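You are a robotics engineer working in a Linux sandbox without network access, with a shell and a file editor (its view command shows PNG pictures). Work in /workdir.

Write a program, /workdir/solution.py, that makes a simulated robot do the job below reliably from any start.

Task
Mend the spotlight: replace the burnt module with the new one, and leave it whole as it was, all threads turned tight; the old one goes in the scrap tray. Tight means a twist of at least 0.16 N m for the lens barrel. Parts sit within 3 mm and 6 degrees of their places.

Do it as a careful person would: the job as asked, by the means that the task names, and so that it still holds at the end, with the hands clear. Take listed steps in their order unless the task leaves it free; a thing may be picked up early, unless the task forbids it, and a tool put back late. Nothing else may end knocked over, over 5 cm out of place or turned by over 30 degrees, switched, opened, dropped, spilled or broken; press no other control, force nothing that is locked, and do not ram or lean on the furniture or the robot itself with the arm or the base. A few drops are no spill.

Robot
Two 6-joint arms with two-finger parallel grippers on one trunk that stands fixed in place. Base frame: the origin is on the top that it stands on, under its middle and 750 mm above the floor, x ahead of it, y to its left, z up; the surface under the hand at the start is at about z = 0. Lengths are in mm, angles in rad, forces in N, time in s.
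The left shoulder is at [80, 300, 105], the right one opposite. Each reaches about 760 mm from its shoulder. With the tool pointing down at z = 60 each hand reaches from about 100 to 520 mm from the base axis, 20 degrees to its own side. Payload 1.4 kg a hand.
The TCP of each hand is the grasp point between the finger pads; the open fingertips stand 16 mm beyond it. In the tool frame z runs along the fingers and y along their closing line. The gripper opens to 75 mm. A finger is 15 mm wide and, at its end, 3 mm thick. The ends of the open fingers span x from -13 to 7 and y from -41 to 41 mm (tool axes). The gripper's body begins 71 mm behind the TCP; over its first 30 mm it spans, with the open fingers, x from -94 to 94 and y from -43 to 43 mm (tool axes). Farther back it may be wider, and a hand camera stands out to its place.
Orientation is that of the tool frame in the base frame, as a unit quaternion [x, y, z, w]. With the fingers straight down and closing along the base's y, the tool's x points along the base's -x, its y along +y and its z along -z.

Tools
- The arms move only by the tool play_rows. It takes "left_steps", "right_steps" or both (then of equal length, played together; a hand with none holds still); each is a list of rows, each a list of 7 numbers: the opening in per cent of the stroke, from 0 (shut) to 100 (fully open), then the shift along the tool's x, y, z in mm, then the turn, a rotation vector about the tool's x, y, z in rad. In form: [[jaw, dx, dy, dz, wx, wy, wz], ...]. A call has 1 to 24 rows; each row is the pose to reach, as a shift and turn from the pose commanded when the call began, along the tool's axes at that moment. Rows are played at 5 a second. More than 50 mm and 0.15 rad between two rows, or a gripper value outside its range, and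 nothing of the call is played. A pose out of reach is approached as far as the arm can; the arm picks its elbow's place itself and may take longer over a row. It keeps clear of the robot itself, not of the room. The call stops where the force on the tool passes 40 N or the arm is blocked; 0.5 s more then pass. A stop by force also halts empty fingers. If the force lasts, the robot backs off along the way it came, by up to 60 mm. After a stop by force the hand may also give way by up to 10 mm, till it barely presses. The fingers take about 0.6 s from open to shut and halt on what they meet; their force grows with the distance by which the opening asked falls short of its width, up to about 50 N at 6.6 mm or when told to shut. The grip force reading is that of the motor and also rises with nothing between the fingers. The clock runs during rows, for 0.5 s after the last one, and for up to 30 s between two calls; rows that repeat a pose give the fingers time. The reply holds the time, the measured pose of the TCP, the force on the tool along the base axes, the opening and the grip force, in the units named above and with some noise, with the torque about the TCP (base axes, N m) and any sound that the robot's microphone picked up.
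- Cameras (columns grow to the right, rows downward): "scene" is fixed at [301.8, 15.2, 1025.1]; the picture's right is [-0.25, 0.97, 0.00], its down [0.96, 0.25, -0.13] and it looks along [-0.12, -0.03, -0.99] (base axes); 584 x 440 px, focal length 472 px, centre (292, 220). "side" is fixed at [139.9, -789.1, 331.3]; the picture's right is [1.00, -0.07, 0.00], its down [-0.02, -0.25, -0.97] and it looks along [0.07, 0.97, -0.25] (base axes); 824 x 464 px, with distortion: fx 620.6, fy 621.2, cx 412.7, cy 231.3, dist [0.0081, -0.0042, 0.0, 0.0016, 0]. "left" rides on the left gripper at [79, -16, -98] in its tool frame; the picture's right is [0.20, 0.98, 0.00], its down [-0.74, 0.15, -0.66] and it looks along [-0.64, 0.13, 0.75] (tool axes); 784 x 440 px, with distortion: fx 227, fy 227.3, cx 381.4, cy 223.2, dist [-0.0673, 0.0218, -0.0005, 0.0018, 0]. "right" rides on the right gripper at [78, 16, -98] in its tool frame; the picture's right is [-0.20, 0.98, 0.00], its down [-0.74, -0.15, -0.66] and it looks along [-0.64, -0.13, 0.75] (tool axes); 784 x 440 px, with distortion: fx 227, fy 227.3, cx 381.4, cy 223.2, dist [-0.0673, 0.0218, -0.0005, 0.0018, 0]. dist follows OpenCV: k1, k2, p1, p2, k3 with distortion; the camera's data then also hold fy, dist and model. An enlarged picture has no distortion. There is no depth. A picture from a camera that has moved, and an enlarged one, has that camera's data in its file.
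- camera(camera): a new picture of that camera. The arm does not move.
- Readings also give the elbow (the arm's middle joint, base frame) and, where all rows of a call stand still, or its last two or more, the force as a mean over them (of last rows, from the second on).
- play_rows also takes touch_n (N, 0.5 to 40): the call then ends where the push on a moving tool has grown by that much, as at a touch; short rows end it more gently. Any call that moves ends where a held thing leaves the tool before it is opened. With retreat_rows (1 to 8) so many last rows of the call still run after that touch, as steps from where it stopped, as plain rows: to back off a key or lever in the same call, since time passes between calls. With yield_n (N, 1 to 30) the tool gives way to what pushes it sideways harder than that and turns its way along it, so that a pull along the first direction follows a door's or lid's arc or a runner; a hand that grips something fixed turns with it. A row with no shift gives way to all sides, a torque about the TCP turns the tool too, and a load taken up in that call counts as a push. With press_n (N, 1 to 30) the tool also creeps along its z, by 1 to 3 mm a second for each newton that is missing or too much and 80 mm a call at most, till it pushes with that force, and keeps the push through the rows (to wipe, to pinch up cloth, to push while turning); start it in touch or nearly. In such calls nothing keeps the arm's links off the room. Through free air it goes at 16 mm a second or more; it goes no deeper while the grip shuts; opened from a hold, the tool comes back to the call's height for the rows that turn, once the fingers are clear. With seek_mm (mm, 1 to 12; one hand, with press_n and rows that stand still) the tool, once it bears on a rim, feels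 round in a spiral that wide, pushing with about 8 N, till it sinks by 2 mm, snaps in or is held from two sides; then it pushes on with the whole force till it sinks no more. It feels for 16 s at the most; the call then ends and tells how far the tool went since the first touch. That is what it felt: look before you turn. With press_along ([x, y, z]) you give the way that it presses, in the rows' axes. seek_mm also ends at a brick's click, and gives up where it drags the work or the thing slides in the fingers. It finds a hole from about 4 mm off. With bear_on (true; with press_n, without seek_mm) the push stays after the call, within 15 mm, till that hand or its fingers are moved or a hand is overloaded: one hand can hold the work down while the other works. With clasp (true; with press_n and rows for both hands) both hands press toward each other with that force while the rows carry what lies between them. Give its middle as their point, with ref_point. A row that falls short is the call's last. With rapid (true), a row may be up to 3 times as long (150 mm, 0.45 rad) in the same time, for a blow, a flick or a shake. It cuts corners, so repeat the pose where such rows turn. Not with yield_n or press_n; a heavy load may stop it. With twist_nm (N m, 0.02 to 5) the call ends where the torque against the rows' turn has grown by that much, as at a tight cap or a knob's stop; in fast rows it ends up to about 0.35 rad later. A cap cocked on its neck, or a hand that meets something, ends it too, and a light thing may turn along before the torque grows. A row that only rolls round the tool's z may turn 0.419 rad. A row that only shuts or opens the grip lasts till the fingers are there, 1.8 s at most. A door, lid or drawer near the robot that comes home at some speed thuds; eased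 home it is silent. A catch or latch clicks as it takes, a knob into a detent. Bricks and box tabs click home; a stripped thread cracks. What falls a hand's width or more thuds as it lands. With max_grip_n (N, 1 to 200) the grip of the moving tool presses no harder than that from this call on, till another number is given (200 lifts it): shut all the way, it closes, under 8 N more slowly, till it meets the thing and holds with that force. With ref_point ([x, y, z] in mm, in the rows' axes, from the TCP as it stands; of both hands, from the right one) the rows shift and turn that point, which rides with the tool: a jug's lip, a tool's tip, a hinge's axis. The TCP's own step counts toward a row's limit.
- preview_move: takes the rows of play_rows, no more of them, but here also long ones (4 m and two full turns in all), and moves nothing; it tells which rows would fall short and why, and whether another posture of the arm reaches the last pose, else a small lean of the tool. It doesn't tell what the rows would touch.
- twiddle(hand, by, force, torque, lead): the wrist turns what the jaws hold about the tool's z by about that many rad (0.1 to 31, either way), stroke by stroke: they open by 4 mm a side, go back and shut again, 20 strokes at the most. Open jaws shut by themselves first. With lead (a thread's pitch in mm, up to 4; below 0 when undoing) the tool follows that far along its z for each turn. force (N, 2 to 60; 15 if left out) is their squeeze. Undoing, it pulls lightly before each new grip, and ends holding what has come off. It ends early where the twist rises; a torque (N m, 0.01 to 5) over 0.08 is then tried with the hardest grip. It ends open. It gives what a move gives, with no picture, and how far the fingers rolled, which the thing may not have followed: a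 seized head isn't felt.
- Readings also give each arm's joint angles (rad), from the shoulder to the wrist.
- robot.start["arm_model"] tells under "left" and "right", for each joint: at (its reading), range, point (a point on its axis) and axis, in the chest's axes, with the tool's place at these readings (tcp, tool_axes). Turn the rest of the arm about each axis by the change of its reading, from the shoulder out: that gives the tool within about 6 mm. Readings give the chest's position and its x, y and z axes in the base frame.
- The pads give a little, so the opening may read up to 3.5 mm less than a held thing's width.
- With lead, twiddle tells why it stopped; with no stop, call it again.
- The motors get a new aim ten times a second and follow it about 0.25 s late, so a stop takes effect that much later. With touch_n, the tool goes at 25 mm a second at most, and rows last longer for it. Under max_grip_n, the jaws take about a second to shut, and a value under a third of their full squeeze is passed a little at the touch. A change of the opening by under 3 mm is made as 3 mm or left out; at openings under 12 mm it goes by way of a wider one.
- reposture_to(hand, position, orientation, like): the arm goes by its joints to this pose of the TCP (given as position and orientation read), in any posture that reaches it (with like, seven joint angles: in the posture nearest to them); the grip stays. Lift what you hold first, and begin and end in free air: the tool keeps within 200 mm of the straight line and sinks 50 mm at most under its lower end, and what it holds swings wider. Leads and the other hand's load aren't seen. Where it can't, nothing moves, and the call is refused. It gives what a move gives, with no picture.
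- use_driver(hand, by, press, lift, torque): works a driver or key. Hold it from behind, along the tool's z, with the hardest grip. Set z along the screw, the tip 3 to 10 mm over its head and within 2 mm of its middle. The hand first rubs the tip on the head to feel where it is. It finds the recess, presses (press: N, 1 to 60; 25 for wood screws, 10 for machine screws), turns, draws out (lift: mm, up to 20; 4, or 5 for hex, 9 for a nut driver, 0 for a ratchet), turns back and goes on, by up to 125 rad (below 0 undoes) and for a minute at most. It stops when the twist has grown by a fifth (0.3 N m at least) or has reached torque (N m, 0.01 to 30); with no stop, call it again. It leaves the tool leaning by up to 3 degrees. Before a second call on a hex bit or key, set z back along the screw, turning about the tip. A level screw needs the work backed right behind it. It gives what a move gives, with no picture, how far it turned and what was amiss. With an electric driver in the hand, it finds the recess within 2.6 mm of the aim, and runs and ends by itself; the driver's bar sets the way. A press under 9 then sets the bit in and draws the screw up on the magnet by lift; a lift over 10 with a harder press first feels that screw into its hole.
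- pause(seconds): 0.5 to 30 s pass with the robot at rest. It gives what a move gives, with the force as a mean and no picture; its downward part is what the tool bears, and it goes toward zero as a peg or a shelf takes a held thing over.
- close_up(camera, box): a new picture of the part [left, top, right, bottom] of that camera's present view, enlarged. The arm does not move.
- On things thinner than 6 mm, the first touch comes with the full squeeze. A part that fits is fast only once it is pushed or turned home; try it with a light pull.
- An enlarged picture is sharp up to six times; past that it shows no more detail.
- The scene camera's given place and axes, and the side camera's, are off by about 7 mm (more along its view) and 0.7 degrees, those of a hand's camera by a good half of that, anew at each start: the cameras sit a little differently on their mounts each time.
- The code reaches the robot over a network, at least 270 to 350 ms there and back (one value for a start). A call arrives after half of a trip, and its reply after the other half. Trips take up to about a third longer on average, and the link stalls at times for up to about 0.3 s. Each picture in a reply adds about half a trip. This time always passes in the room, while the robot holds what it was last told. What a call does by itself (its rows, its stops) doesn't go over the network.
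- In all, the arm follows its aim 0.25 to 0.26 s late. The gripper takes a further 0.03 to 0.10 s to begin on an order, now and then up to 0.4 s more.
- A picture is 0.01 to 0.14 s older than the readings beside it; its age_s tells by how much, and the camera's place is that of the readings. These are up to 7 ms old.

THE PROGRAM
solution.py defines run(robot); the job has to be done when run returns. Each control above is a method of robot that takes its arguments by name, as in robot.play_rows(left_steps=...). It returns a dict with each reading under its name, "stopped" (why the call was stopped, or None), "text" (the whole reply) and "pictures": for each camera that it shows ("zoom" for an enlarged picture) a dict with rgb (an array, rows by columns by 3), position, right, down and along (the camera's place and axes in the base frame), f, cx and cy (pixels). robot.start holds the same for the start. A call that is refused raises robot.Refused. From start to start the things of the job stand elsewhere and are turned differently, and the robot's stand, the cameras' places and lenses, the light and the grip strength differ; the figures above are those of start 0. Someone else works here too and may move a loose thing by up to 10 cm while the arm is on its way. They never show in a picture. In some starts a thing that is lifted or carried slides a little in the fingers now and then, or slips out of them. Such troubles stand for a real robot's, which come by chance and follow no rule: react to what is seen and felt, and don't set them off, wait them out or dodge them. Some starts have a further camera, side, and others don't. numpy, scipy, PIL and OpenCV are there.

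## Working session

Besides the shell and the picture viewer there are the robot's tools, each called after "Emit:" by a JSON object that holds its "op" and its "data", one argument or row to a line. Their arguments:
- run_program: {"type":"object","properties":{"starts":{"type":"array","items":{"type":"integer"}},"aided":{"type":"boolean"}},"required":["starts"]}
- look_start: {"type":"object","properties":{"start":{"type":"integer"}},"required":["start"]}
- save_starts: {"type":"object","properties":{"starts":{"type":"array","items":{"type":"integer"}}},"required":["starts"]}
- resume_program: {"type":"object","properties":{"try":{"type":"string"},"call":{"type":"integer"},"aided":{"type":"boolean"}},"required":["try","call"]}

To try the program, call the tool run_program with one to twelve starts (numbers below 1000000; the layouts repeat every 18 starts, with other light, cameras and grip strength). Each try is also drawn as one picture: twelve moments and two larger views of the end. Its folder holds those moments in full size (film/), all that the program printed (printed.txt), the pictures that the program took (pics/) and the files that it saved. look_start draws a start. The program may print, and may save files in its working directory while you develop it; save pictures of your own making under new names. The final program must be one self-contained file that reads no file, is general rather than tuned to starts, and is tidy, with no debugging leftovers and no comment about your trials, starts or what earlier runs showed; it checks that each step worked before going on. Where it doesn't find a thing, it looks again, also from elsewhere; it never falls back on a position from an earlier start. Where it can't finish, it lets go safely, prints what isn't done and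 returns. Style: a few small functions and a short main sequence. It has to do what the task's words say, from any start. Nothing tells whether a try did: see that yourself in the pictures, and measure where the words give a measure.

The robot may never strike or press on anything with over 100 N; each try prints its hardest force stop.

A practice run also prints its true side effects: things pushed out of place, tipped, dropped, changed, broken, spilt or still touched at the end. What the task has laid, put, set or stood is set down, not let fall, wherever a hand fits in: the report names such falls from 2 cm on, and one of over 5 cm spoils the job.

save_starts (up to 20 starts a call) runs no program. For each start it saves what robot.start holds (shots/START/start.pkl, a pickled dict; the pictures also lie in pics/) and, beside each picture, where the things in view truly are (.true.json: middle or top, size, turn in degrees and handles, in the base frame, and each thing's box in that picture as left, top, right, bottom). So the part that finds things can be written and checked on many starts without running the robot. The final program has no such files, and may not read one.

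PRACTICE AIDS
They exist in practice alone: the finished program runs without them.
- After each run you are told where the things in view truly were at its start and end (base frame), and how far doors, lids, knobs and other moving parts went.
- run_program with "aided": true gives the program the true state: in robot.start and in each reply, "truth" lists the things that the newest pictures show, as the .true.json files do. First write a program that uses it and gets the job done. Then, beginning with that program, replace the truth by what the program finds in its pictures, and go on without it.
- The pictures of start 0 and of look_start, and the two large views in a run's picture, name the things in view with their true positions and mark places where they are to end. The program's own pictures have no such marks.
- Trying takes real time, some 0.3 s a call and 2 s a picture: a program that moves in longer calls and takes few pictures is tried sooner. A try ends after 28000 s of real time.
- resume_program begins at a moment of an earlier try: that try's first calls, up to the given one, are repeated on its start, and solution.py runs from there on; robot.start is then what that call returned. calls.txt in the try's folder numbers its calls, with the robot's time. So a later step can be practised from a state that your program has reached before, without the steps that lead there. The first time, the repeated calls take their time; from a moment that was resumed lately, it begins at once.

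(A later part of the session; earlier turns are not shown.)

Emit:
{"op": "run_program", "data": {
  "starts": [2,42,3,5,7,8,10,11,12,13,14,15],
  "aided": true
}}

```text
start 2: the program ran to its end; ended at 668 s after 316 calls; force stops 0; side effects: none; picture: runs/023_start2/film.png
truly, at the start (base frame, mm): spotlight body middle [363.0, -54.0, 41.0], turned -63.0 degrees; new module middle [355.0, -259.0, 9.0], turned -86.0 degrees; reflector cup middle [363.0, -54.0, 96.0], turned -63.0 degrees; lens barrel middle [363.0, -54.0, 91.0], turned -63.0 degrees; burnt module middle [363.0, -54.0, 83.0], turned -63.0 degrees; scrap top [305.0, 140.0, 4.0], turned -87.0 degrees; scrap tray middle [305.0, 140.0, 14.0], turned -87.0 degrees; leaflet middle [612.0, -120.0, 133.0], turned -93.0 degrees; blue tote middle [675.0, -550.0, 50.0], turned -91.0 degrees
truly, at the end (base frame, mm): spotlight body middle [363.0, -54.0, 41.0], turned -63.0 degrees; new module middle [363.0, -54.0, 83.0], turned -63.0 degrees; reflector cup middle [363.0, -55.0, 96.0], turned -66.0 degrees; lens barrel middle [363.0, -54.0, 91.0], turned -106.0 degrees; burnt module middle [306.0, 142.0, 13.0], turned -47.0 degrees; scrap top [305.0, 140.0, 4.0], turned -87.0 degrees; scrap tray middle [305.0, 140.0, 14.0], turned -87.0 degrees; blue tote middle [675.0, -550.0, 50.0], turned -91.0 degrees
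-3.3] [-0.9  1.  -0.9] F [-0.1, 0.7, 0.9] Mz 0.04 open 53.6
[92 625s]    play r 24 {'twist_nm': 0.3} p [359.7 -56.  110. ] lag [-4.1 -0.3 -3.9] [-0.7  1.9 -0.6] F [-0.7, -0.3, -0.7] Mz 0.04 open 53.6
[92 629s]    play r 17 {'twist_nm': 0.3} p [359.1 -56.1 110.1] lag [-3.5  0.8 -4.6] [-0.5  2.1 -0.7] F [0.6, 0.7, 0.5] Mz -0.02 open 53.6
[93 629s] fix 0.95 [ 0.2 -0.4 -0.3] [-0.1  0.1 -0.1]
[93 629s] see lens barrel 0.94 [ 0.   0.1 -0.6] [ 0.  -0.1  0. ] at [ 0.2 -0.  62.7] [   0.1   -0.1 -137.7] TRUE [363.0, -54.0] yaw -7.0 tilt 0 z 63.0
[93 631s]    play r 2  p [359.3 -56.1 109.7] lag [-3.6  0.5 -4.5] [-0.5  2.  -0.4] F [-0.2, -0.9, -0.1] Mz 0.02 open 75.2
[93 636s]    play r 17  p [357.7 -57.  109.6] lag [ 0.6 -1.3 -1.9] [-0.2  1.2 -0. ] F [-0.9, -0.5, -0.2] Mz -0.01 open 75.2
[93 638s]    play r 2 {'max_grip_n': 25} p [360.6 -57.6 109.7] lag [-2.4 -0.7 -2.1] [-0.3  1.6  0.1] F [-0.8, -0.9, -0.5] Mz -0.07 open 53.2
[93 644s]    play r 24 {'twist_nm': 0.3} p [360.6 -56.8 109.7] lag [-4.  -0.9 -3.1] [-0.6  1.1 -0.7] F [2.7, 0.8, 3.8] Mz 0.06 open 53.2
[93 650s]    play r 24 {'twist_nm': 0.3} p [359.7 -56.4 109. ] lag [-4.1  0.1 -3.4] [-0.5  2.  -1.7] F [0.2, 0.9, 1.1] Mz 0.1 open 53.2
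[93 654s]    play r 17 {'twist_nm': 0.3} p [359.8 -57.4 109.4] lag [-4.4  2.2 -4.7] [  0.5   2.4 -10.1] F [0.6, 0.8, 1.4] Mz -0.12 open 53.2 stopped in row 14 (right hand): the torque grew by the amount asked; the commanded pose is now the measured one
[94 654s] fix 0.98 [-0.7  1.3 -0.3] [0.2 0.  0.1]
[94 654s] see lens barrel 0.94 [-0.  -0.1 -0.6] [-0.1  0.   0. ] at [ 0.1 -0.1 62.1] [   0.1   -0.2 -137.7] TRUE [363.0, -54.0] yaw -106.0 tilt 0 z 62.0
[94 656s]    play r 2  p [359.  -55.8 109.2] lag [ 0.2 -0.3 -0.1] [-0. -0. -1.] F [1.6, 1.5, 1.5] Mz 0.14 open 52.8
[94 658s]    play r 2  p [358.8 -55.6 109.1] lag [ 0.4 -0.5  0. ] [-0.  -0.  -2.1] F [1.0, 0.4, 0.9] Mz 0.39 open 52.8
[94 659s]    play r 2  p [359.4 -54.4 109. ] lag [-0.2 -1.7  0. ] [-0.6  0.1 -0.2] F [-0.3, 1.1, 0.4] Mz 0.03 open 75.2
[94 659s] STEP scrap burnt module
[94 665s]    play r 24  p [ 291.1 -409.3  147.1] lag [ 4.  -2.3  4.4] [0.1 0.2 0.3] F [-1.8, 1.5, -1.0] Mz 0.01 open 75.2
[94 667s]    play r 7  p [ 255.  -464.8  155.1] lag [ 4.  -2.3  4.3] [-0.   0.1  0.3] F [0.2, 0.9, -0.7] Mz -0.01 open 75.2
[94 667s] find body 0.8736146 [358. -56.]
[94 667s] find tray 58.0 [301.5  135.36   0.  ]
[94 667s] find burnt module 0.84499323 [304. 136.   0.] [75.93 57.19 39.1 ] next 0.118631795
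real 1823.5099382400513

start 42: the program ran to its end; ended at 639 s after 322 calls; force stops 0; side effects: none; picture: runs/023_start42/film.png
truly, at the start (base frame, mm): spotlight body middle [264.0, -79.0, 41.0], turned -87.0 degrees; new module middle [294.0, -197.0, 9.0], turned -170.0 degrees; reflector cup middle [264.0, -79.0, 96.0], turned -87.0 degrees; lens barrel middle [264.0, -79.0, 91.0], turned -87.0 degrees; burnt module middle [264.0, -79.0, 83.0], turned -87.0 degrees; scrap top [255.0, 140.0, 4.0], turned -87.0 degrees; scrap tray middle [255.0, 140.0, 14.0], turned -87.0 degrees; leaflet middle [565.0, 14.0, 133.0], turned -104.0 degrees; blue tote middle [625.0, -550.0, 50.0], turned -91.0 degrees
truly, at the end (base frame, mm): spotlight body middle [264.0, -79.0, 41.0], turned -87.0 degrees; new module middle [264.0, -78.0, 83.0], turned 93.0 degrees; reflector cup middle [265.0, -78.0, 96.0], turned -87.0 degrees; lens barrel middle [264.0, -79.0, 91.0], turned -134.0 degrees; burnt module middle [255.0, 150.0, 13.0], turned -69.0 degrees; scrap top [255.0, 140.0, 4.0], turned -87.0 degrees; scrap tray middle [255.0, 140.0, 14.0], turned -87.0 degrees; blue tote middle [625.0, -550.0, 50.0], turned -91.0 degrees
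254.3 -54.4 108.7] lag [-2.7 -1.  -1.5] [-1.   0.8 -0.5] F [-0.5, 0.8, -0.2] Mz 0.06 open 53.1
[95 600s]    play r 17 {'twist_nm': 0.3} p [254.5 -54.4 108.3] lag [-3.1  0.2 -1.6] [-0.8  1.3 -0.8] F [0.6, -0.6, 0.3] Mz 0.07 open 53.1
[96 600s] fix 0.95 [-0.   0.  -0.1] [-0.  -0.1  0. ]
[96 600s] see lens barrel 0.88 [ 0.  -0.  -0.6] [-0. -0. -0.] at [ 0.   0.  62.8] [  0.    0.1 -50.8] TRUE [264.0, -79.0] yaw -33.0 tilt 0 z 63.0
[96 602s]    play r 2  p [254.4 -53.8 108.3] lag [-3.  -0.3 -1.7] [-0.9  1.4 -0.2] F [0.3, 0.4, -0.1] Mz 0.02 open 75.0
[96 607s]    play r 17  p [254.2 -56.2 107.7] lag [ 0.6 -0.6  0.7] [-0.6  0.7  0.5] F [-1.8, -0.9, -0.6] Mz -0.05 open 75.0
[96 609s]    play r 2 {'max_grip_n': 25} p [254.  -55.4 107.9] lag [ 0.8 -1.3  0.5] [-0.5  0.5  0.3] F [0.6, -0.5, 0.0] Mz 0.03 open 53.7
[96 615s]    play r 24 {'twist_nm': 0.3} p [254.2 -54.2 107.6] lag [-1.3 -2.4 -0.2] [-0.9 -0.3 -0.3] F [0.4, 1.4, 0.3] Mz 0.04 open 53.4
[96 620s]    play r 24 {'twist_nm': 0.3} p [254.8 -54.1 107.4] lag [-3.2 -1.2 -0.7] [-0.9  0.9 -1.1] F [0.4, 0.5, 0.1] Mz 0.16 open 53.4
[96 625s]    play r 17 {'twist_nm': 0.3} p [255.7 -54.9 107.3] lag [-3.8  0.7 -1.2] [-0.5  1.3 -9.4] F [-0.3, 1.1, 0.0] Mz -0.05 open 53.5 stopped in row 14 (right hand): the torque grew by the amount asked; the commanded pose is now the measured one
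[97 625s] fix 0.95 [-0.7  0.7 -0.1] [-0.1  0.1  0. ]
[97 625s] see lens barrel 0.95 [ 0.1  0.  -0.6] [-0. -0. -0.] at [ 0.1  0.  62.2] [  0.1   0.  -50.8] TRUE [264.0, -79.0] yaw -134.0 tilt 0 z 62.0
[97 627s]    play r 2  p [254.9 -54.  107.1] lag [ 0.1 -0.1  0. ] [ 0.1  0.  -1. ] F [0.8, 0.1, 0.6] Mz 0.12 open 53.5
[97 628s]    play r 2  p [254.6 -53.7 107.1] lag [ 0.4 -0.4  0. ] [ 0.1 -0.  -2.2] F [0.2, -0.6, 0.6] Mz 0.24 open 53.5
[97 629s]    play r 2  p [254.1 -53.3 107. ] lag [ 0.8 -0.8  0.1] [ 0. -0. -3.] F [-0.2, -2.0, 0.0] Mz 0.48 open 53.5
[97 631s]    play r 2  p [253.9 -52.8 107. ] lag [ 0.9 -1.3  0.1] [-0.6 -0.1 -0.9] F [0.0, -0.9, -0.7] Mz 0.0 open 75.0
[97 631s] STEP scrap burnt module
[97 636s]    play r 24  p [ 286.  -417.5  152.8] lag [ 2.3 -1.  -0.1] [ 0.2 -0.1  0.4] F [-1.2, -0.1, -1.2] Mz 0.0 open 75.0
[97 638s]    play r 6  p [ 257.8 -466.8  159.3] lag [ 0.7 -0.7  0.9] [ 0.5 -0.1  0.2] F [0.6, 0.8, -1.1] Mz -0.01 open 75.0
[97 638s] find body 0.9066954 [254. -54.]
[97 638s] find tray 58.0 [243.9 167.4   0. ]
[97 638s] find burnt module 0.7290165 [244. 178.   0.] [74.65 57.57 42.09] next 0.06886089
real 1785.254723072052

start 3: the program ran to its end; ended at 837 s after 405 calls; force stops 0; side effects: none; picture: runs/023_start3/film.png
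truly, at the start (base frame, mm): spotlight body middle [207.0, -152.0, 41.0], turned -27.0 degrees; new module middle [221.0, 116.0, 9.0], turned -40.0 degrees; reflector cup middle [206.0, -152.0, 96.0], turned -27.0 degrees; lens barrel middle [207.0, -152.0, 91.0], turned -27.0 degrees; burnt module middle [207.0, -152.0, 83.0], turned -27.0 degrees; scrap top [205.0, 240.0, 4.0], turned -87.0 degrees; scrap tray middle [205.0, 240.0, 14.0], turned -87.0 degrees; blue tote middle [575.0, -450.0, 50.0], turned -91.0 degrees; leaflet middle [569.0, -62.0, 133.0], turned -93.0 degrees
truly, at the end (base frame, mm): spotlight body middle [206.0, -152.0, 41.0], turned -28.0 degrees; new module middle [207.0, -152.0, 83.0], turned -28.0 degrees; reflector cup middle [207.0, -151.0, 96.0], turned -60.0 degrees; lens barrel middle [206.0, -152.0, 91.0], turned -50.0 degrees; burnt module middle [206.0, 232.0, 13.0], turned 131.0 degrees; scrap top [205.0, 240.0, 4.0], turned -87.0 degrees; scrap tray middle [205.0, 240.0, 14.0], turned -87.0 degrees; blue tote middle [575.0, -450.0, 50.0], turned -91.0 degrees
.3 -0.9] F [-0.4, 0.3, -1.1] Mz 0.04 open 53.7
[114 796s]    play r 18 {'twist_nm': 0.3} p [ 198.8 -159.   105.9] lag [ 2.1 -1.  -0.1] [-1.1 -0.6 -0.8] F [-1.3, 0.2, 0.9] Mz 0.01 open 53.6
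[115 796s] fix 0.97 [-0.7  0.6  0. ] [-0.1 -0.   0.2]
[115 796s] see lens barrel 0.96 [-0.   0.  -0.6] [0.  0.1 0. ] at [ 0.1 -0.1 62.7] [   0.     0.1 -125. ] TRUE [206.0, -152.0] yaw 49.0 tilt 0 z 63.0
[115 798s]    play r 2  p [ 199.4 -159.9  105. ] lag [0.8 0.5 0.9] [-0.4 -0.3 -0.6] F [0.3, -0.6, -0.6] Mz 0.03 open 74.5
[115 803s]    play r 17  p [ 204.4 -165.4  105. ] lag [-1.5  1.9  1.9] [0.1 0.7 0.6] F [-0.9, -0.4, -0.8] Mz -0.02 open 74.5
[115 805s]    play r 2 {'max_grip_n': 25} p [ 201.8 -166.   105. ] lag [1.  2.4 2.1] [0.3 0.  0.4] F [-1.8, -0.3, 0.0] Mz -0.01 open 53.0
[115 811s]    play r 24 {'twist_nm': 0.3} p [ 198.7 -164.6  105.3] lag [2.6 1.8 1.5] [ 0.3 -0.9 -1.1] F [-1.6, 2.0, 0.3] Mz 0.02 open 53.2
[115 817s]    play r 24 {'twist_nm': 0.3} p [ 196.5 -160.7  105. ] lag [ 4.2 -0.4  0.9] [-0.6 -0.9 -1.8] F [-1.3, 1.2, 3.6] Mz 0.14 open 53.2
[115 822s]    play r 18 {'twist_nm': 0.3} p [ 197.2 -158.2  104.5] lag [ 3.5 -1.6  0.5] [-0.2 -0.7 -9.5] F [0.7, -0.6, 0.6] Mz -0.11 open 53.2 stopped in row 15 (right hand): the torque grew by the amount asked; the commanded pose is now the measured one
[116 822s] fix 0.98 [ 0.3 -0.5  0.2] [-0.1  0.1  0. ]
[116 822s] see lens barrel 0.99 [ 0.   0.  -0.5] [-0.1 -0.   0. ] at [ 0.1 -0.  62.2] [  -0.   -0. -125.] TRUE [206.0, -152.0] yaw -50.0 tilt 0 z 62.0
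[116 824s]    play r 2  p [ 197.1 -158.5  104.6] lag [ 0.3 -0.2  0.1] [-0.   0.  -1.1] F [0.8, -1.1, -0.3] Mz 0.26 open 53.0
[116 825s]    play r 2  p [ 197.4 -158.8  104.4] lag [0.  0.1 0.2] [-0.1  0.  -2. ] F [0.7, -0.4, -0.4] Mz 0.35 open 53.0
[116 826s]    play r 2  p [ 197.3 -158.6  104.4] lag [ 0.2 -0.1  0.2] [-0.1  0.  -3.1] F [0.1, -0.5, 0.0] Mz 0.5 open 53.0
[116 828s]    play r 2  p [ 197.  -157.6  104.7] lag [ 0.5 -1.1 -0.1] [-0.6 -0.  -1.1] F [0.4, -1.4, -0.4] Mz 0.03 open 75.0
[116 828s] STEP scrap burnt module
[116 834s]    play r 24  p [ 271.1 -394.3  149.5] lag [1.  0.  1.8] [0.2 0.1 0.1] F [0.5, 1.2, -1.3] Mz -0.03 open 75.0
[116 836s]    play r 8  p [ 256.8 -468.2  157.8] lag [1.9 0.8 0.8] [0.3 0.3 0.1] F [-1.4, 1.0, -1.0] Mz -0.06 open 75.0
[116 836s] find body 0.8053398 [ 200. -158.]
[116 836s] find tray 56.0 [204.58 226.41   0.  ]
[116 836s] find burnt module 0.70482886 [206. 220.   0.] [81.22 60.6  44.06] next 0.17889357
real 2301.1264412403107

start 5: the program ran to its end; ended at 647 s after 276 calls; force stops 0; side effects: none; picture: runs/023_start5/film.png
truly, at the start (base frame, mm): spotlight body middle [157.0, 0.0, 41.0], turned -137.0 degrees; new module middle [286.0, -195.0, 9.0], turned -151.0 degrees; reflector cup middle [157.0, 0.0, 96.0], turned -137.0 degrees; lens barrel middle [157.0, 0.0, 91.0], turned -137.0 degrees; burnt module middle [157.0, 0.0, 83.0], turned -137.0 degrees; scrap top [255.0, 240.0, 4.0], turned -87.0 degrees; scrap tray middle [255.0, 240.0, 14.0], turned -87.0 degrees; leaflet middle [546.0, 127.0, 133.0], turned -106.0 degrees; blue tote middle [625.0, -450.0, 50.0], turned -91.0 degrees
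truly, at the end (base frame, mm): spotlight body middle [157.0, -1.0, 41.0], turned -137.0 degrees; new module middle [157.0, -1.0, 83.0], turned -137.0 degrees; reflector cup middle [398.0, -157.0, 11.0], turned 169.0 degrees; lens barrel middle [295.0, -78.0, 29.0], turned 144.0 degrees; burnt module middle [251.0, 240.0, 13.0], turned -26.0 degrees; scrap top [254.0, 240.0, 4.0], turned -87.0 degrees; scrap tray middle [254.0, 240.0, 14.0], turned -87.0 degrees; blue tote middle [625.0, -450.0, 50.0], turned -91.0 degrees
-0.4] [-1.3  0.3 -0.5] F [-0.3, -0.9, 0.6] Mz -0.06 open 74.9
[77 601s]    play l 24  p [234.8 446.  123.1] lag [1.2 2.1 0.4] [-0.5  0.1  0.3] F [-2.3, -0.2, -0.8] Mz -0.01 open 74.9
[77 603s]    play l 4  p [256.6 465.4 159. ] lag [2.4 2.  1. ] [-0.4  0.   0.2] F [-1.1, -1.2, -1.0] Mz -0.03 open 74.9
[77 603s] find body 0.8824407 [168.  -4.]
[77 603s] find tray 58.0 [261.98 233.44   0.  ]
[77 603s] find lens barrel 0.98009276 [300. -82.   0.] [56.44 60.08 59.38] next 0.3417407
[77 603s] find burnt module 0.62134707 [ 404. -162.    0.] [58.45 66.84 63.03] next 0.61123705
[77 603s] find reflector cup 0.35348248 [258. 234.   0.] [74.41 57.81 43.3 ] next 0.2098719
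[77 608s]    play r 18  p [ 288.5 -232.3  182.2] lag [ 1.   3.  -2.5] [ 0.4 -0.2  1.1] F [0.8, 0.7, 0.5] Mz -0.02 open 53.9
[78 608s] find reflector cup 0.26003546 [ 382. -184.    0.] [59.48 72.43 67.51] next 0.23132554
[78 614s]    play r 21  p [ 257.7 -468.4  161.4] lag [ 1.4  0.9 -1.7] [ 0.6  0.3 -0.3] F [-1.0, 1.5, -1.1] Mz 0.02 open 53.9
[78 619s]    play l 18  p [289.4 229.9 179.2] lag [-0.  -0.9  0.8] [-1.1 -0.4 -0.7] F [0.8, -0.6, 1.6] Mz 0.0 open 74.9
[79 619s] find reflector cup 0.63802385 [238. 244.   0.] [75.87 58.17 40.55] next 0.6033131
[79 624s]    play l 20  p [257.8 465.  160. ] lag [1.2 2.4 0. ] [-0.8  0.1  0.2] F [-1.2, -0.2, -1.8] Mz -0.02 open 74.9
[79 624s] plan reflector cup [(1.16, 'left', 58, 20), (1.02, 'left', 28, 20), (0.91, 'left', -92, 20)]
[79 627s]    play l 2  p [257.8 465.  160.1] lag [ 1.2  2.4 -0.1] [-0.6 -0.1  0.2] F [-1.2, -0.2, -1.1] Mz -0.01 open 61.9
[79 632s]    play l 24  p [282.3 239.  122.8] lag [-0.6 -0.8  0.7] [ 0.2  0.1 -0. ] F [-0.3, 1.0, 0.4] Mz -0.07 open 61.9
[79 634s]    play l 6  p [237.7 240.5  87.7] lag [-1.   1.4 -0.1] [-0.1 -0.2 -0.1] F [0.3, 0.8, 0.5] Mz 0.01 open 61.9
[80 634s] see reflector cup 0.50 [  8.2   5.6 -20.1] [ 0.4  3.9 -1.2]  TRUE [398.0, -157.0] yaw 169.0 tilt 0 z 0.0
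[80 634s] TROUBLE the reflector cup is not where it should be
Setback: the reflector cup is not where it should be
[80 639s]    play l 2  p [237.9 240.7  87.5] lag [-1.2  1.2  0.1] [-0.2 -0.1 -0.5] F [0.2, -0.2, 0.4] Mz 0.0 open 74.9
[80 645s]    play l 24  p [252.5 422.1 122.4] lag [1.6 1.3 1.1] [-1.2 -0.3 -0.5] F [-0.4, -1.0, -0.8] Mz 0.01 open 74.9
[80 647s]    play l 7  p [256.4 466.6 159.1] lag [2.6 0.8 0.9] [-1.2 -0.1 -0.7] F [-1.3, -0.6, -0.8] Mz 0.01 open 74.9
Not done: put_on reflector cup, screw_on lens barrel, scrap burnt module
real 1635.3757464885712

start 7: the program ran to its end; ended at 680 s after 346 calls; force stops 0; side effects: none; picture: runs/023_start7/film.png
truly, at the start (base frame, mm): spotlight body middle [364.0, -111.0, 41.0], turned -63.0 degrees; new module middle [239.0, -255.0, 9.0], turned -54.0 degrees; reflector cup middle [364.0, -111.0, 96.0], turned -63.0 degrees; lens barrel middle [364.0, -111.0, 91.0], turned -63.0 degrees; burnt module middle [364.0, -111.0, 83.0], turned -63.0 degrees; scrap top [305.0, 140.0, 4.0], turned -87.0 degrees; scrap tray middle [305.0, 140.0, 14.0], turned -87.0 degrees; leaflet middle [607.0, -154.0, 133.0], turned -95.0 degrees; blue tote middle [675.0, -550.0, 50.0], turned -91.0 degrees
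truly, at the end (base frame, mm): spotlight body middle [364.0, -111.0, 41.0], turned -63.0 degrees; new module middle [365.0, -111.0, 83.0], turned -63.0 degrees; reflector cup middle [365.0, -111.0, 96.0], turned -64.0 degrees; lens barrel middle [364.0, -111.0, 91.0], turned -100.0 degrees; burnt module middle [312.0, 130.0, 13.0], turned -49.0 degrees; scrap top [305.0, 140.0, 4.0], turned -87.0 degrees; scrap tray middle [305.0, 140.0, 14.0], turned -87.0 degrees; blue tote middle [675.0, -550.0, 50.0], turned -91.0 degrees
-1.4] Mz -0.05 open 74.8
[98 637s]    play r 2 {'max_grip_n': 25} p [ 370.8 -128.8  108.7] lag [-0.6  0.5 -0.1] [-0.3  0.9 -0.2] F [-1.7, 0.4, 0.1] Mz 0.0 open 53.2
[98 643s]    play r 24 {'twist_nm': 0.3} p [ 368.9 -128.3  108.7] lag [-0.2  0.8 -1.1] [-0.3  0.4 -1.7] F [-1.0, 1.0, 1.7] Mz -0.01 open 53.2
[98 648s]    play r 24 {'twist_nm': 0.3} p [ 367.9 -126.7  108.4] lag [ 0.2  0.7 -1.7] [-0.3  0.8 -1.8] F [-0.9, 0.6, 1.2] Mz 0.06 open 53.2
[98 657s]    play r 18 {'twist_nm': 0.3} p [ 367.8 -125.1  108.4] lag [ 0.6  0.2 -2.4] [-0.1  0.9 -3.2] F [-0.2, -0.6, 0.4] Mz 0.28 open 53.2
[99 657s] fix 0.95 [-0.3  0.1 -0.2] [-0.  -0.   0.2]
[99 657s] see lens barrel 0.98 [ 0.1 -0.  -0.6] [-0. -0.  0.] at [ 0.3 -0.2 62. ] [ -0.   -0.2 -92.3] TRUE [364.0, -111.0] yaw -97.0 tilt 0 z 62.0
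[99 659s]    play r 2  p [ 366.8 -124.7  106.3] lag [ 1.2  0.  -0.5] [-0.5  0.5 -1.2] F [0.1, 0.3, -0.3] Mz -0.01 open 75.0
[99 663s]    play r 17  p [ 369.3 -129.8  108. ] lag [ 0.9  1.5 -0. ] [-0.2  1.2 -0. ] F [-1.1, 0.2, -0.3] Mz -0.03 open 75.0
[99 665s]    play r 2 {'max_grip_n': 25} p [ 370.6 -129.2  107.8] lag [-0.4  0.9  0.2] [-0.3  0.8 -0.1] F [-1.3, -1.0, 0.2] Mz 0.02 open 53.8
[99 667s]    play r 24 {'twist_nm': 0.3} p [ 370.  -128.9  107.8] lag [-1.1  2.1 -0.7] [ -0.1   0.6 -38.5] F [0.8, -0.1, 0.2] Mz -0.05 open 53.6 stopped in row 4 (right hand): the torque grew by the amount asked; the commanded pose is now the measured one
[100 667s] fix 0.93 [-0.7 -0.4  0.4] [ 0.2 -0.1 -0.2]
[100 667s] see lens barrel 0.92 [-0.2  0.5  0. ] [0.3 0.  0. ] at [ 0.1  0.3 62. ] [  0.2   0.1 -92.3] TRUE [364.0, -111.0] yaw -100.0 tilt 0 z 62.0
[100 669s]    play r 2  p [ 369.4 -129.4  108.2] lag [0. 0. 0.] [-0.  -0.1 -0.8] F [0.5, -0.2, 1.0] Mz 0.28 open 53.6
[100 670s]    play r 2  p [ 369.3 -129.3  108.2] lag [ 0.1 -0.1  0. ] [-0.  -0.1 -2. ] F [1.2, -1.6, 0.9] Mz 0.45 open 53.6
[100 672s]    play r 2  p [ 368.7 -128.7  108.3] lag [ 0.7 -0.7 -0.1] [-0.1 -0.4 -0.2] F [0.5, 0.5, 0.5] Mz 0.04 open 74.8
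[100 672s] STEP scrap burnt module
[100 677s]    play r 24  p [ 275.1 -440.3  150.9] lag [ 2.1 -3.7  1.6] [-0.2  0.2 -0.4] F [0.1, 0.3, 0.7] Mz 0.01 open 74.8
[100 679s]    play r 5  p [ 258.6 -464.7  159.3] lag [ 0.8 -3.1  0.7] [-0.1  0.3 -0.3] F [-0.4, 1.3, -0.1] Mz -0.01 open 74.8
[100 679s] find body 0.7729492 [ 370. -126.]
[100 679s] find tray 56.0 [313.88 120.47   0.  ]
[100 679s] find burnt module 0.8817383 [320. 110.   0.] [77.39 56.9  39.21] next 0.048984986
real 2006.31707406044

start 8: the program ran to its end; ended at 709 s after 356 calls; force stops 0; side effects: none; picture: runs/023_start8/film.png
truly, at the start (base frame, mm): spotlight body middle [295.0, -54.0, 41.0], turned -84.0 degrees; new module middle [283.0, -182.0, 9.0], turned 130.0 degrees; reflector cup middle [295.0, -54.0, 96.0], turned -84.0 degrees; lens barrel middle [295.0, -54.0, 91.0], turned -84.0 degrees; burnt module middle [295.0, -54.0, 83.0], turned -84.0 degrees; scrap top [305.0, 190.0, 4.0], turned -87.0 degrees; scrap tray middle [305.0, 190.0, 14.0], turned -87.0 degrees; leaflet middle [543.0, -75.0, 133.0], turned -91.0 degrees; blue tote middle [675.0, -500.0, 50.0], turned -91.0 degrees
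truly, at the end (base frame, mm): spotlight body middle [295.0, -54.0, 41.0], turned -84.0 degrees; new module middle [295.0, -54.0, 83.0], turned 95.0 degrees; reflector cup middle [295.0, -54.0, 96.0], turned -92.0 degrees; lens barrel middle [295.0, -54.0, 91.0], turned -89.0 degrees; burnt module middle [307.0, 196.0, 13.0], turned -53.0 degrees; scrap top [305.0, 190.0, 4.0], turned -87.0 degrees; scrap tray middle [305.0, 190.0, 14.0], turned -87.0 degrees; blue tote middle [675.0, -500.0, 50.0], turned -91.0 degrees
301.5 -70.  106.4] lag [2.  1.4 0.7] [-0.6  0.1 -1. ] F [-2.2, 0.6, 0.6] Mz 0.07 open 53.9
[98 668s]    play r 17 {'twist_nm': 0.3} p [301.2 -67.2 106.7] lag [ 2.2 -0.1 -0.3] [-0.7 -0.1 -0.6] F [-0.5, 0.3, 0.5] Mz 0.05 open 53.9
[99 668s] fix 0.95 [ 0.2 -0.1 -0.2] [0.1 0.  0. ]
[99 668s] see lens barrel 0.99 [ 0.1 -0.  -0.6] [-0.1 -0.   0. ] at [ 0.3 -0.1 62.5] [  0.1  -0.1 -87.5] TRUE [295.0, -54.0] yaw 14.0 tilt 0 z 63.0
[99 670s]    play r 2  p [302.6 -68.  106.5] lag [ 1.1  0.6 -0.3] [-0.5  0.2 -0.4] F [-0.3, -1.0, 0.2] Mz 0.01 open 74.8
[99 675s]    play r 17  p [304.5 -74.  106.4] lag [1.8 3.7 2.1] [0.6 0.5 0.5] F [-1.4, -0.6, -0.5] Mz 0.0 open 74.8
[99 677s]    play r 2 {'max_grip_n': 25} p [307.5 -73.  106.5] lag [-1.2  2.6  2. ] [0.2 0.9 0.5] F [-1.4, -1.4, 0.8] Mz -0.05 open 53.6
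[99 682s]    play r 24 {'twist_nm': 0.3} p [303.8 -71.8 106.2] lag [0.7 1.8 1.3] [ 0.3 -0.4 -0.8] F [-1.0, -0.3, 0.4] Mz 0.03 open 53.4
[99 688s]    play r 24 {'twist_nm': 0.3} p [301.6 -69.4 106.1] lag [1.8 0.9 0.4] [-0.6  0.  -1.2] F [-1.2, -0.1, 0.0] Mz 0.13 open 53.4
[99 695s]    play r 17 {'twist_nm': 0.3} p [301.7 -67.3 106.2] lag [ 1.7 -0.  -0.4] [-0.6 -0.2 -2.7] F [0.2, 0.2, 0.8] Mz -0.09 open 53.1 stopped in row 17 (right hand): the torque grew by the amount asked; the commanded pose is now the measured one
[100 695s] fix 0.97 [ 0.1 -0.2 -0.1] [-0.1  0.1 -0.1]
[100 695s] see lens barrel 0.99 [-0.   0.1 -0.5] [ 0.1 -0.   0. ] at [ 0.3 -0.1 62. ] [  0.1  -0.1 -87.5] TRUE [295.0, -54.0] yaw -89.0 tilt 0 z 62.0
[100 697s]    play r 2  p [301.8 -67.3 106.1] lag [ 0.  -0.1  0. ] [-0.  0. -1.] F [0.6, -0.3, 0.5] Mz 0.21 open 53.1
[100 698s]    play r 2  p [301.8 -67.3 106.1] lag [ 0.  -0.1  0. ] [ 0.1 -0.  -2. ] F [0.7, -0.4, 0.2] Mz 0.29 open 53.1
[100 699s]    play r 2  p [301.6 -67.2 106. ] lag [ 0.2 -0.2  0.1] [-0.1  0.  -2.9] F [0.2, 1.4, 0.1] Mz 0.38 open 53.1
[100 700s]    play r 2  p [300.9 -66.8 105.6] lag [ 1.  -0.6  0.5] [-0.4 -0.1 -0.8] F [-0.2, -1.0, -0.5] Mz 0.03 open 75.1
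[100 700s] STEP scrap burnt module
[100 706s]    play r 24  p [ 299.1 -401.9  149.7] lag [ 1.3 -0.3  2.8] [0.3 0.  0.6] F [-1.4, 1.0, -0.6] Mz -0.02 open 75.1
[100 708s]    play r 8  p [ 256.  -467.2  158.8] lag [ 3.  -0.3  1.1] [ 0.6 -0.3  0.4] F [-0.7, 0.6, -0.8] Mz -0.02 open 75.1
[100 708s] find body 0.9079347 [306. -68.]
[100 708s] find tray 58.0 [315.4  178.92   0.  ]
[100 708s] find burnt module 0.8246 [318. 186.   0.] [71.55 54.41 38.37] next 0.083078265
real 1943.3917319774628

start 10: the program ran to its end; ended at 392 s after 194 calls; force stops 0; side effects: none; picture: runs/023_start10/film.png
truly, at the start (base frame, mm): spotlight body middle [339.0, -89.0, 41.0], turned -59.0 degrees; new module middle [405.0, -239.0, 9.0], turned -118.0 degrees; reflector cup middle [339.0, -89.0, 96.0], turned -59.0 degrees; lens barrel middle [339.0, -89.0, 91.0], turned -59.0 degrees; burnt module middle [339.0, -89.0, 83.0], turned -59.0 degrees; scrap top [305.0, 190.0, 4.0], turned -87.0 degrees; scrap tray middle [305.0, 190.0, 14.0], turned -87.0 degrees; leaflet middle [594.0, -67.0, 133.0], turned -99.0 degrees; blue tote middle [675.0, -500.0, 50.0], turned -91.0 degrees
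truly, at the end (base frame, mm): spotlight body middle [339.0, -89.0, 41.0], turned -59.0 degrees; new module middle [405.0, -239.0, 9.0], turned -118.0 degrees; reflector cup middle [302.0, -295.0, 11.0], turned -94.0 degrees; lens barrel middle [224.0, 24.0, 29.0], turned -74.0 degrees; burnt module middle [338.0, -89.0, 83.0], turned -59.0 degrees; scrap top [305.0, 190.0, 4.0], turned -87.0 degrees; scrap tray middle [305.0, 190.0, 14.0], turned -87.0 degrees; blue tote middle [675.0, -500.0, 50.0], turned -91.0 degrees
 [0.5, 0.61, 0.61, 0.41, 0.54]
[52 358s] TROUBLE the left camera does not show the fingers clearly
Setback: the left camera does not show the fingers clearly
[52 361s]    play l 2  p [317.1 299.7 158.8] lag [2.8 0.3 1.2] [ 0.6 -0.  -0.3] F [-1.6, 0.4, -1.1] Mz -0.02 open 75.0
[52 365s]    play l 13  p [257.7 467.1 156.8] lag [1.1 0.4 3.2] [ 0.4 -0.   0.9] F [-0.3, -0.2, -0.3] Mz 0.02 open 75.0
[52 365s] find body 0.83216584 [346. -92.]
[52 365s] find tray 56.0 [308.75 182.5    0.  ]
[52 365s] find new module 0.9392901 [ 410. -240.    0.] [173.45 168.37 135.75] next 0.6291567
[52 365s] find lens barrel 0.94911563 [228.  18.   0.] [65.94 69.74 69.15] next 0.34619218
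[52 365s] find reflector cup 0.9237108 [ 304. -296.    0.] [45.16 55.19 50.41] next 0.20504631
[52 365s] plan burnt module [(0.9, 'left', -69, 20), (0.88, 'left', -24, 20), (0.78, 'left', -39, 20)]
[52 368s]    play l 2  p [257.8 467.2 156.9] lag [1.  0.3 3.1] [ 0.4 -0.   0.9] F [-0.6, -0.7, 0.1] Mz -0.01 open 75.0
[53 368s] mount left [ 79.99 -11.12 -91.29] [0.44, 0.62, 0.62, 0.62, 0.32]
[53 372s]    play l 10  p [306.  377.2 158.9] lag [ 2.3 -0.4  1.1] [ 0.5  0.3 -0.4] F [-1.2, 0.1, -0.5] Mz 0.03 open 75.0
[53 373s]    play l 2  p [306.  377.2 158.9] lag [ 2.3 -0.4  1.1] [ 0.5  0.3 -0.4] F [-1.0, -0.2, -1.0] Mz 0.01 open 75.0
[54 373s] mount left [ 79.99 -11.12 -91.29] [0.5, 0.62, 0.55, 0.42, 0.52]
[54 377s]    play l 14  p [177.8 531.3 156.2] lag [0.  0.4 3.8] [ 0.6 -0.1  0.6] F [0.0, -0.5, -1.0] Mz -0.01 open 75.0
[54 378s]    play l 2  p [177.8 531.4 156.2] lag [0.  0.3 3.8] [0.5 0.  0.6] F [-0.2, -0.4, -0.5] Mz 0.0 open 75.0
[55 378s] mount left [ 79.98 -11.11 -91.27] [0.4, 0.62, 0.62, 0.46, 0.34]
[55 383s]    play l 16  p [317.5 299.6 159.1] lag [2.4 0.4 0.9] [ 0.7  0.5 -0.6] F [-1.2, -0.3, 0.1] Mz 0.08 open 75.0
[55 384s]    play l 2  p [317.5 299.6 159.2] lag [2.4 0.4 0.8] [ 0.7  0.5 -0.6] F [-1.2, 0.1, -0.6] Mz 0.02 open 75.0
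[56 384s] mount left [ 79.99 -11.13 -91.31] [0.51, 0.61, 0.61, 0.41, 0.6]
[56 384s] TROUBLE the left camera does not show the fingers clearly
Setback: the left camera does not show the fingers clearly
[56 388s]    play l 2  p [317.7 299.6 159.3] lag [2.2 0.4 0.7] [ 0.7  0.6 -0.6] F [-0.9, 0.5, -0.1] Mz 0.01 open 75.0
[56 392s]    play l 14  p [257.  467.4 156.2] lag [1.8 0.1 3.8] [0.4 0.1 0.6] F [0.9, -1.0, -0.3] Mz -0.01 open 75.0
Not done: scrap burnt module, put_on new module, put_on reflector cup, screw_on lens barrel, scrap burnt module
real 916.4751877784729

start 11: the program ran to its end; ended at 703 s after 357 calls; force stops 0; side effects: none; picture: runs/023_start11/film.png
truly, at the start (base frame, mm): spotlight body middle [214.0, 9.0, 41.0], turned -105.0 degrees; new module middle [383.0, -103.0, 9.0], turned -104.0 degrees; reflector cup middle [214.0, 9.0, 96.0], turned -105.0 degrees; lens barrel middle [214.0, 9.0, 91.0], turned -105.0 degrees; burnt module middle [214.0, 9.0, 83.0], turned -105.0 degrees; scrap top [305.0, 190.0, 4.0], turned -87.0 degrees; scrap tray middle [305.0, 190.0, 14.0], turned -87.0 degrees; leaflet middle [602.0, 56.0, 133.0], turned -99.0 degrees; blue tote middle [675.0, -500.0, 50.0], turned -91.0 degrees
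truly, at the end (base frame, mm): spotlight body middle [214.0, 9.0, 41.0], turned -105.0 degrees; new module middle [214.0, 10.0, 83.0], turned -105.0 degrees; reflector cup middle [214.0, 10.0, 96.0], turned -106.0 degrees; lens barrel middle [214.0, 9.0, 91.0], turned -128.0 degrees; burnt module middle [306.0, 190.0, 13.0], turned -66.0 degrees; scrap top [305.0, 190.0, 4.0], turned -87.0 degrees; scrap tray middle [305.0, 190.0, 14.0], turned -87.0 degrees; blue tote middle [675.0, -500.0, 50.0], turned -91.0 degrees
 0.3 107.9] lag [-1.7  3.7 -0.1] [ 0.7  0.7 -0.8] F [0.6, 0.0, 0.4] Mz 0.06 open 53.0
[96 661s]    play l 24 {'twist_nm': 0.3} p [219.4  -0.  107.1] lag [ 0.9  4.7 -0.6] [ 1.8  0.2 -0.5] F [0.7, -0.6, 0.0] Mz 0.05 open 53.0
[96 665s]    play l 17 {'twist_nm': 0.3} p [218.9   0.5 106.6] lag [ 2.5  3.9 -0.7] [ 1.6 -0.5 -0.4] F [-1.2, -0.3, -0.3] Mz 0.06 open 53.0
[97 665s] fix 0.87 [ 0.2 -0.4 -0.1] [ 0. -0. -0.]
[97 665s] see lens barrel 0.91 [-0.  -0.  -0.6] [0. 0. 0.] at [-0.1 -0.2 62.8] [  -0.1   -0.1 -140.2] TRUE [214.0, 9.0] yaw -36.0 tilt 0 z 63.0
[97 667s]    play l 2  p [220.3   1.2 106. ] lag [ 1.2  2.8 -0.1] [ 1.2 -0.4  0. ] F [-0.3, 0.6, -0.3] Mz -0.03 open 75.0
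[97 672s]    play l 18  p [219.8   3.6 106.6] lag [-2.2 -1.2  1.6] [0.7 0.1 0. ] F [0.0, 0.7, -0.2] Mz 0.0 open 75.0
[97 674s]    play l 2 {'max_grip_n': 25} p [220.1   0.1 107.3] lag [-2.4  2.3  0.9] [1.3 0.2 0.1] F [0.0, 0.3, -0.2] Mz -0.01 open 53.6
[97 680s]    play l 24 {'twist_nm': 0.3} p [220.9  -0.8 106.8] lag [-2.2  4.7  0.3] [ 0.7  0.5 -1. ] F [1.5, -0.7, 0.8] Mz 0.03 open 53.0
[97 687s]    play l 24 {'twist_nm': 0.3} p [219.6  -1.1 105.9] lag [ 0.7  5.7 -0. ] [ 1.8 -0.1 -1.7] F [-0.2, -0.4, 0.7] Mz 0.23 open 53.0
[97 690s]    play l 17 {'twist_nm': 0.3} p [218.7  -2.2 106. ] lag [ 2.7  6.2 -1.1] [  2.5  -1.8 -20.6] F [0.6, -0.6, 0.1] Mz -0.05 open 53.0 stopped in row 8 (left hand): the torque grew by the amount asked; the commanded pose is now the measured one
[98 690s] fix 0.94 [ 1.   0.6 -0.8] [-0.1  0.  -0.6]
[98 690s] see lens barrel 0.85 [ 0.2 -0.5 -1.1] [-0.3 -0.1 -0. ] at [ 0.  -0.7 61.6] [  -0.2   -0.5 -140.2] TRUE [214.0, 9.0] yaw -128.0 tilt 0 z 62.0
[98 692s]    play l 2  p [219.6  -1.7 105.2] lag [0.1 0.1 0. ] [-0.  0. -1.] F [-0.3, 0.3, 1.0] Mz 0.22 open 53.0
[98 693s]    play l 2  p [219.6  -1.7 105.2] lag [0.1 0.1 0. ] [ 0.   0.1 -2. ] F [0.0, -1.4, 0.7] Mz 0.37 open 53.0
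[98 694s]    play l 2  p [221.2  -2.  105.3] lag [-1.5  0.4 -0.2] [ 0.1  0.7 -0.4] F [0.0, -0.2, 0.4] Mz -0.01 open 75.0
[98 694s] STEP scrap burnt module
[98 700s]    play l 24  p [311.7 382.2 152.7] lag [-2.   2.1 -0.8] [0.2 0.5 1.5] F [-0.1, -0.4, -1.1] Mz 0.0 open 75.0
[98 702s]    play l 8  p [263.5 465.7 159.2] lag [-4.4  1.5  0.3] [-0.2  0.5  1.2] F [-0.6, -0.9, -0.9] Mz -0.01 open 75.0
[98 702s] find body 0.86403507 [220.   2.]
[98 702s] find tray 58.0 [311.68 179.05   0.  ]
[98 702s] find burnt module 0.7372147 [312. 180.   0.] [74.09 57.41 41.22] next 0.08960829
real 1912.7025744915009

start 12: the program ran to its end; ended at 753 s after 381 calls; force stops 0; side effects: none; picture: runs/023_start12/film.png
truly, at the start (base frame, mm): spotlight body middle [294.0, 62.0, 41.0], turned -14.0 degrees; new module middle [216.0, -159.0, 9.0], turned 75.0 degrees; reflector cup middle [294.0, 62.0, 96.0], turned -14.0 degrees; lens barrel middle [294.0, 62.0, 91.0], turned -14.0 degrees; burnt module middle [294.0, 62.0, 83.0], turned -14.0 degrees; scrap top [255.0, 290.0, 4.0], turned -87.0 degrees; scrap tray middle [255.0, 290.0, 14.0], turned -87.0 degrees; blue tote middle [625.0, -400.0, 50.0], turned -91.0 degrees; leaflet middle [626.0, -7.0, 133.0], turned -83.0 degrees
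truly, at the end (base frame, mm): spotlight body middle [294.0, 62.0, 41.0], turned -14.0 degrees; new module middle [295.0, 62.0, 83.0], turned 166.0 degrees; reflector cup middle [295.0, 62.0, 96.0], turned -51.0 degrees; lens barrel middle [294.0, 62.0, 91.0], turned -53.0 degrees; burnt module middle [258.0, 289.0, 13.0], turned 119.0 degrees; scrap top [255.0, 290.0, 4.0], turned -87.0 degrees; scrap tray middle [255.0, 290.0, 14.0], turned -87.0 degrees; blue tote middle [625.0, -400.0, 50.0], turned -91.0 degrees
 lag [-0.9  4.3 -1. ] [ 1.5  0.6 -0.5] F [0.3, -1.0, -0.3] Mz 0.01 open 53.8
[99 712s]    play l 18 {'twist_nm': 0.3} p [293.5  70.2 108.3] lag [ 0.8  4.3 -1.9] [ 1.7  0.  -0.1] F [-0.1, -0.8, -0.8] Mz 0.06 open 53.8
[100 712s] fix 0.94 [ 0.1 -0.1 -0.1] [ 0.1 -0.   0.2]
[100 712s] see lens barrel 0.88 [ 0.  -0.  -0.6] [-0.1 -0.1  0. ] at [-0.  -0.5 62.3] [ -0.    0.6 174.2] TRUE [294.0, 62.0] yaw 36.0 tilt 0 z 63.0
[100 714s]    play l 2  p [293.2  72.8 107.6] lag [ 1.2  1.5 -1.4] [ 1.1 -0.1 -0. ] F [0.1, 0.4, -0.2] Mz 0.0 open 74.8
[100 718s]    play l 17  p [291.5  74.1 109. ] lag [-0.  -2.6 -0.7] [0.5 0.1 0.7] F [-0.4, 1.2, 0.0] Mz -0.02 open 74.8
[100 720s]    play l 2 {'max_grip_n': 25} p [293.1  70.9 108.9] lag [-1.6  0.6 -0.5] [1.  0.2 0.4] F [1.3, -0.1, 0.5] Mz 0.03 open 54.0
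[100 726s]    play l 24 {'twist_nm': 0.3} p [294.3  70.8 108.2] lag [-2.5  2.4 -0.8] [ 0.5  0.4 -0.3] F [0.1, -1.4, 0.1] Mz 0.02 open 53.9
[100 734s]    play l 24 {'twist_nm': 0.3} p [293.8  70.2 108. ] lag [-0.7  4.1 -1.4] [ 1.4  0.6 -1.3] F [-1.1, -1.5, -0.1] Mz 0.26 open 53.8
[100 739s]    play l 18 {'twist_nm': 0.3} p [293.1  67.9 107.9] lag [ 1.2  6.3 -2. ] [ 2.  -0.  -9.9] F [0.2, 0.6, -0.8] Mz -0.13 open 53.1 stopped in row 14 (left hand): the torque grew by the amount asked; the commanded pose is now the measured one
[101 739s] fix 0.96 [1.  1.  0.4] [ 0.3  0.1 -0.1]
[101 739s] see lens barrel 0.91 [ 0.1  0.1 -0.4] [ 0.1  0.  -0. ] at [ 0.  -0.4 62. ] [  0.    0.4 174.2] TRUE [294.0, 62.0] yaw -53.0 tilt 0 z 62.0
[101 741s]    play l 2  p [294.3  68.9 108.3] lag [-0.2 -0.1  0. ] [ 0.   0.  -0.9] F [-0.9, 0.9, -0.9] Mz 0.19 open 53.1
[101 742s]    play l 2  p [293.9  68.4 108.3] lag [0.2 0.4 0. ] [-0.1 -0.  -1.9] F [-1.7, 0.7, 0.8] Mz 0.35 open 53.1
[101 743s]    play l 2  p [294.6  69.3 108.3] lag [-0.5 -0.5  0. ] [ 0.  -0.1 -3. ] F [-1.1, -0.9, 0.3] Mz 0.48 open 53.1
[101 745s]    play l 2  p [294.8  69.9 108.5] lag [-0.7 -1.  -0.2] [-0.2  0.6 -0.8] F [0.4, 0.4, -0.1] Mz 0.02 open 75.0
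[101 745s] STEP scrap burnt module
[101 750s]    play l 24  p [285.9 425.  154.6] lag [ 0.3  1.9 -2. ] [-0.1  0.6  0.6] F [-0.8, -0.5, -0.4] Mz 0.0 open 75.0
[101 752s]    play l 6  p [258.1 465.8 160.7] lag [ 0.7  1.7 -0.8] [-0.1  0.4  0.4] F [-0.7, -0.5, -0.3] Mz -0.02 open 75.0
[101 752s] find body 0.8791206 [294.  72.]
[101 752s] find tray 58.0 [253.63 298.39   0.  ]
[101 752s] find burnt module 0.86361825 [258. 300.   0.] [77.97 55.4  39.16] next 0.11782798
real 2084.2775604724884

start 13: the program ran to its end; ended at 456 s after 187 calls; force stops 0; side effects: none; picture: runs/023_start13/film.png
truly, at the start (base frame, mm): spotlight body middle [303.0, -106.0, 41.0], turned -71.0 degrees; new module middle [451.0, -112.0, 9.0], turned -143.0 degrees; reflector cup middle [303.0, -106.0, 96.0], turned -71.0 degrees; lens barrel middle [303.0, -106.0, 91.0], turned -71.0 degrees; burnt module middle [303.0, -106.0, 83.0], turned -71.0 degrees; scrap top [305.0, 90.0, 4.0], turned -87.0 degrees; scrap tray middle [305.0, 90.0, 14.0], turned -87.0 degrees; leaflet middle [640.0, -152.0, 133.0], turned -94.0 degrees; blue tote middle [675.0, -600.0, 50.0], turned -91.0 degrees
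truly, at the end (base frame, mm): spotlight body middle [303.0, -106.0, 41.0], turned -71.0 degrees; new module middle [451.0, -112.0, 9.0], turned -143.0 degrees; reflector cup middle [304.0, -106.0, 96.0], turned -72.0 degrees; lens barrel middle [320.0, -199.0, 29.0], turned -109.0 degrees; burnt module middle [303.0, -106.0, 83.0], turned -71.0 degrees; scrap top [305.0, 90.0, 4.0], turned -87.0 degrees; scrap tray middle [305.0, 90.0, 14.0], turned -87.0 degrees
334.9 -110.7  125.5] lag [2.2 1.8 2.2] [-0.  -0.6 -0. ] F [-0.8, -0.8, -0.7] Mz -0.02 open 75.0
[45 415s]    play r 23  p [ 258.6 -467.4  157.1] lag [ 0.1 -0.2  2.9] [0.4 0.1 0.1] F [0.6, 0.8, -1.7] Mz 0.0 open 75.0
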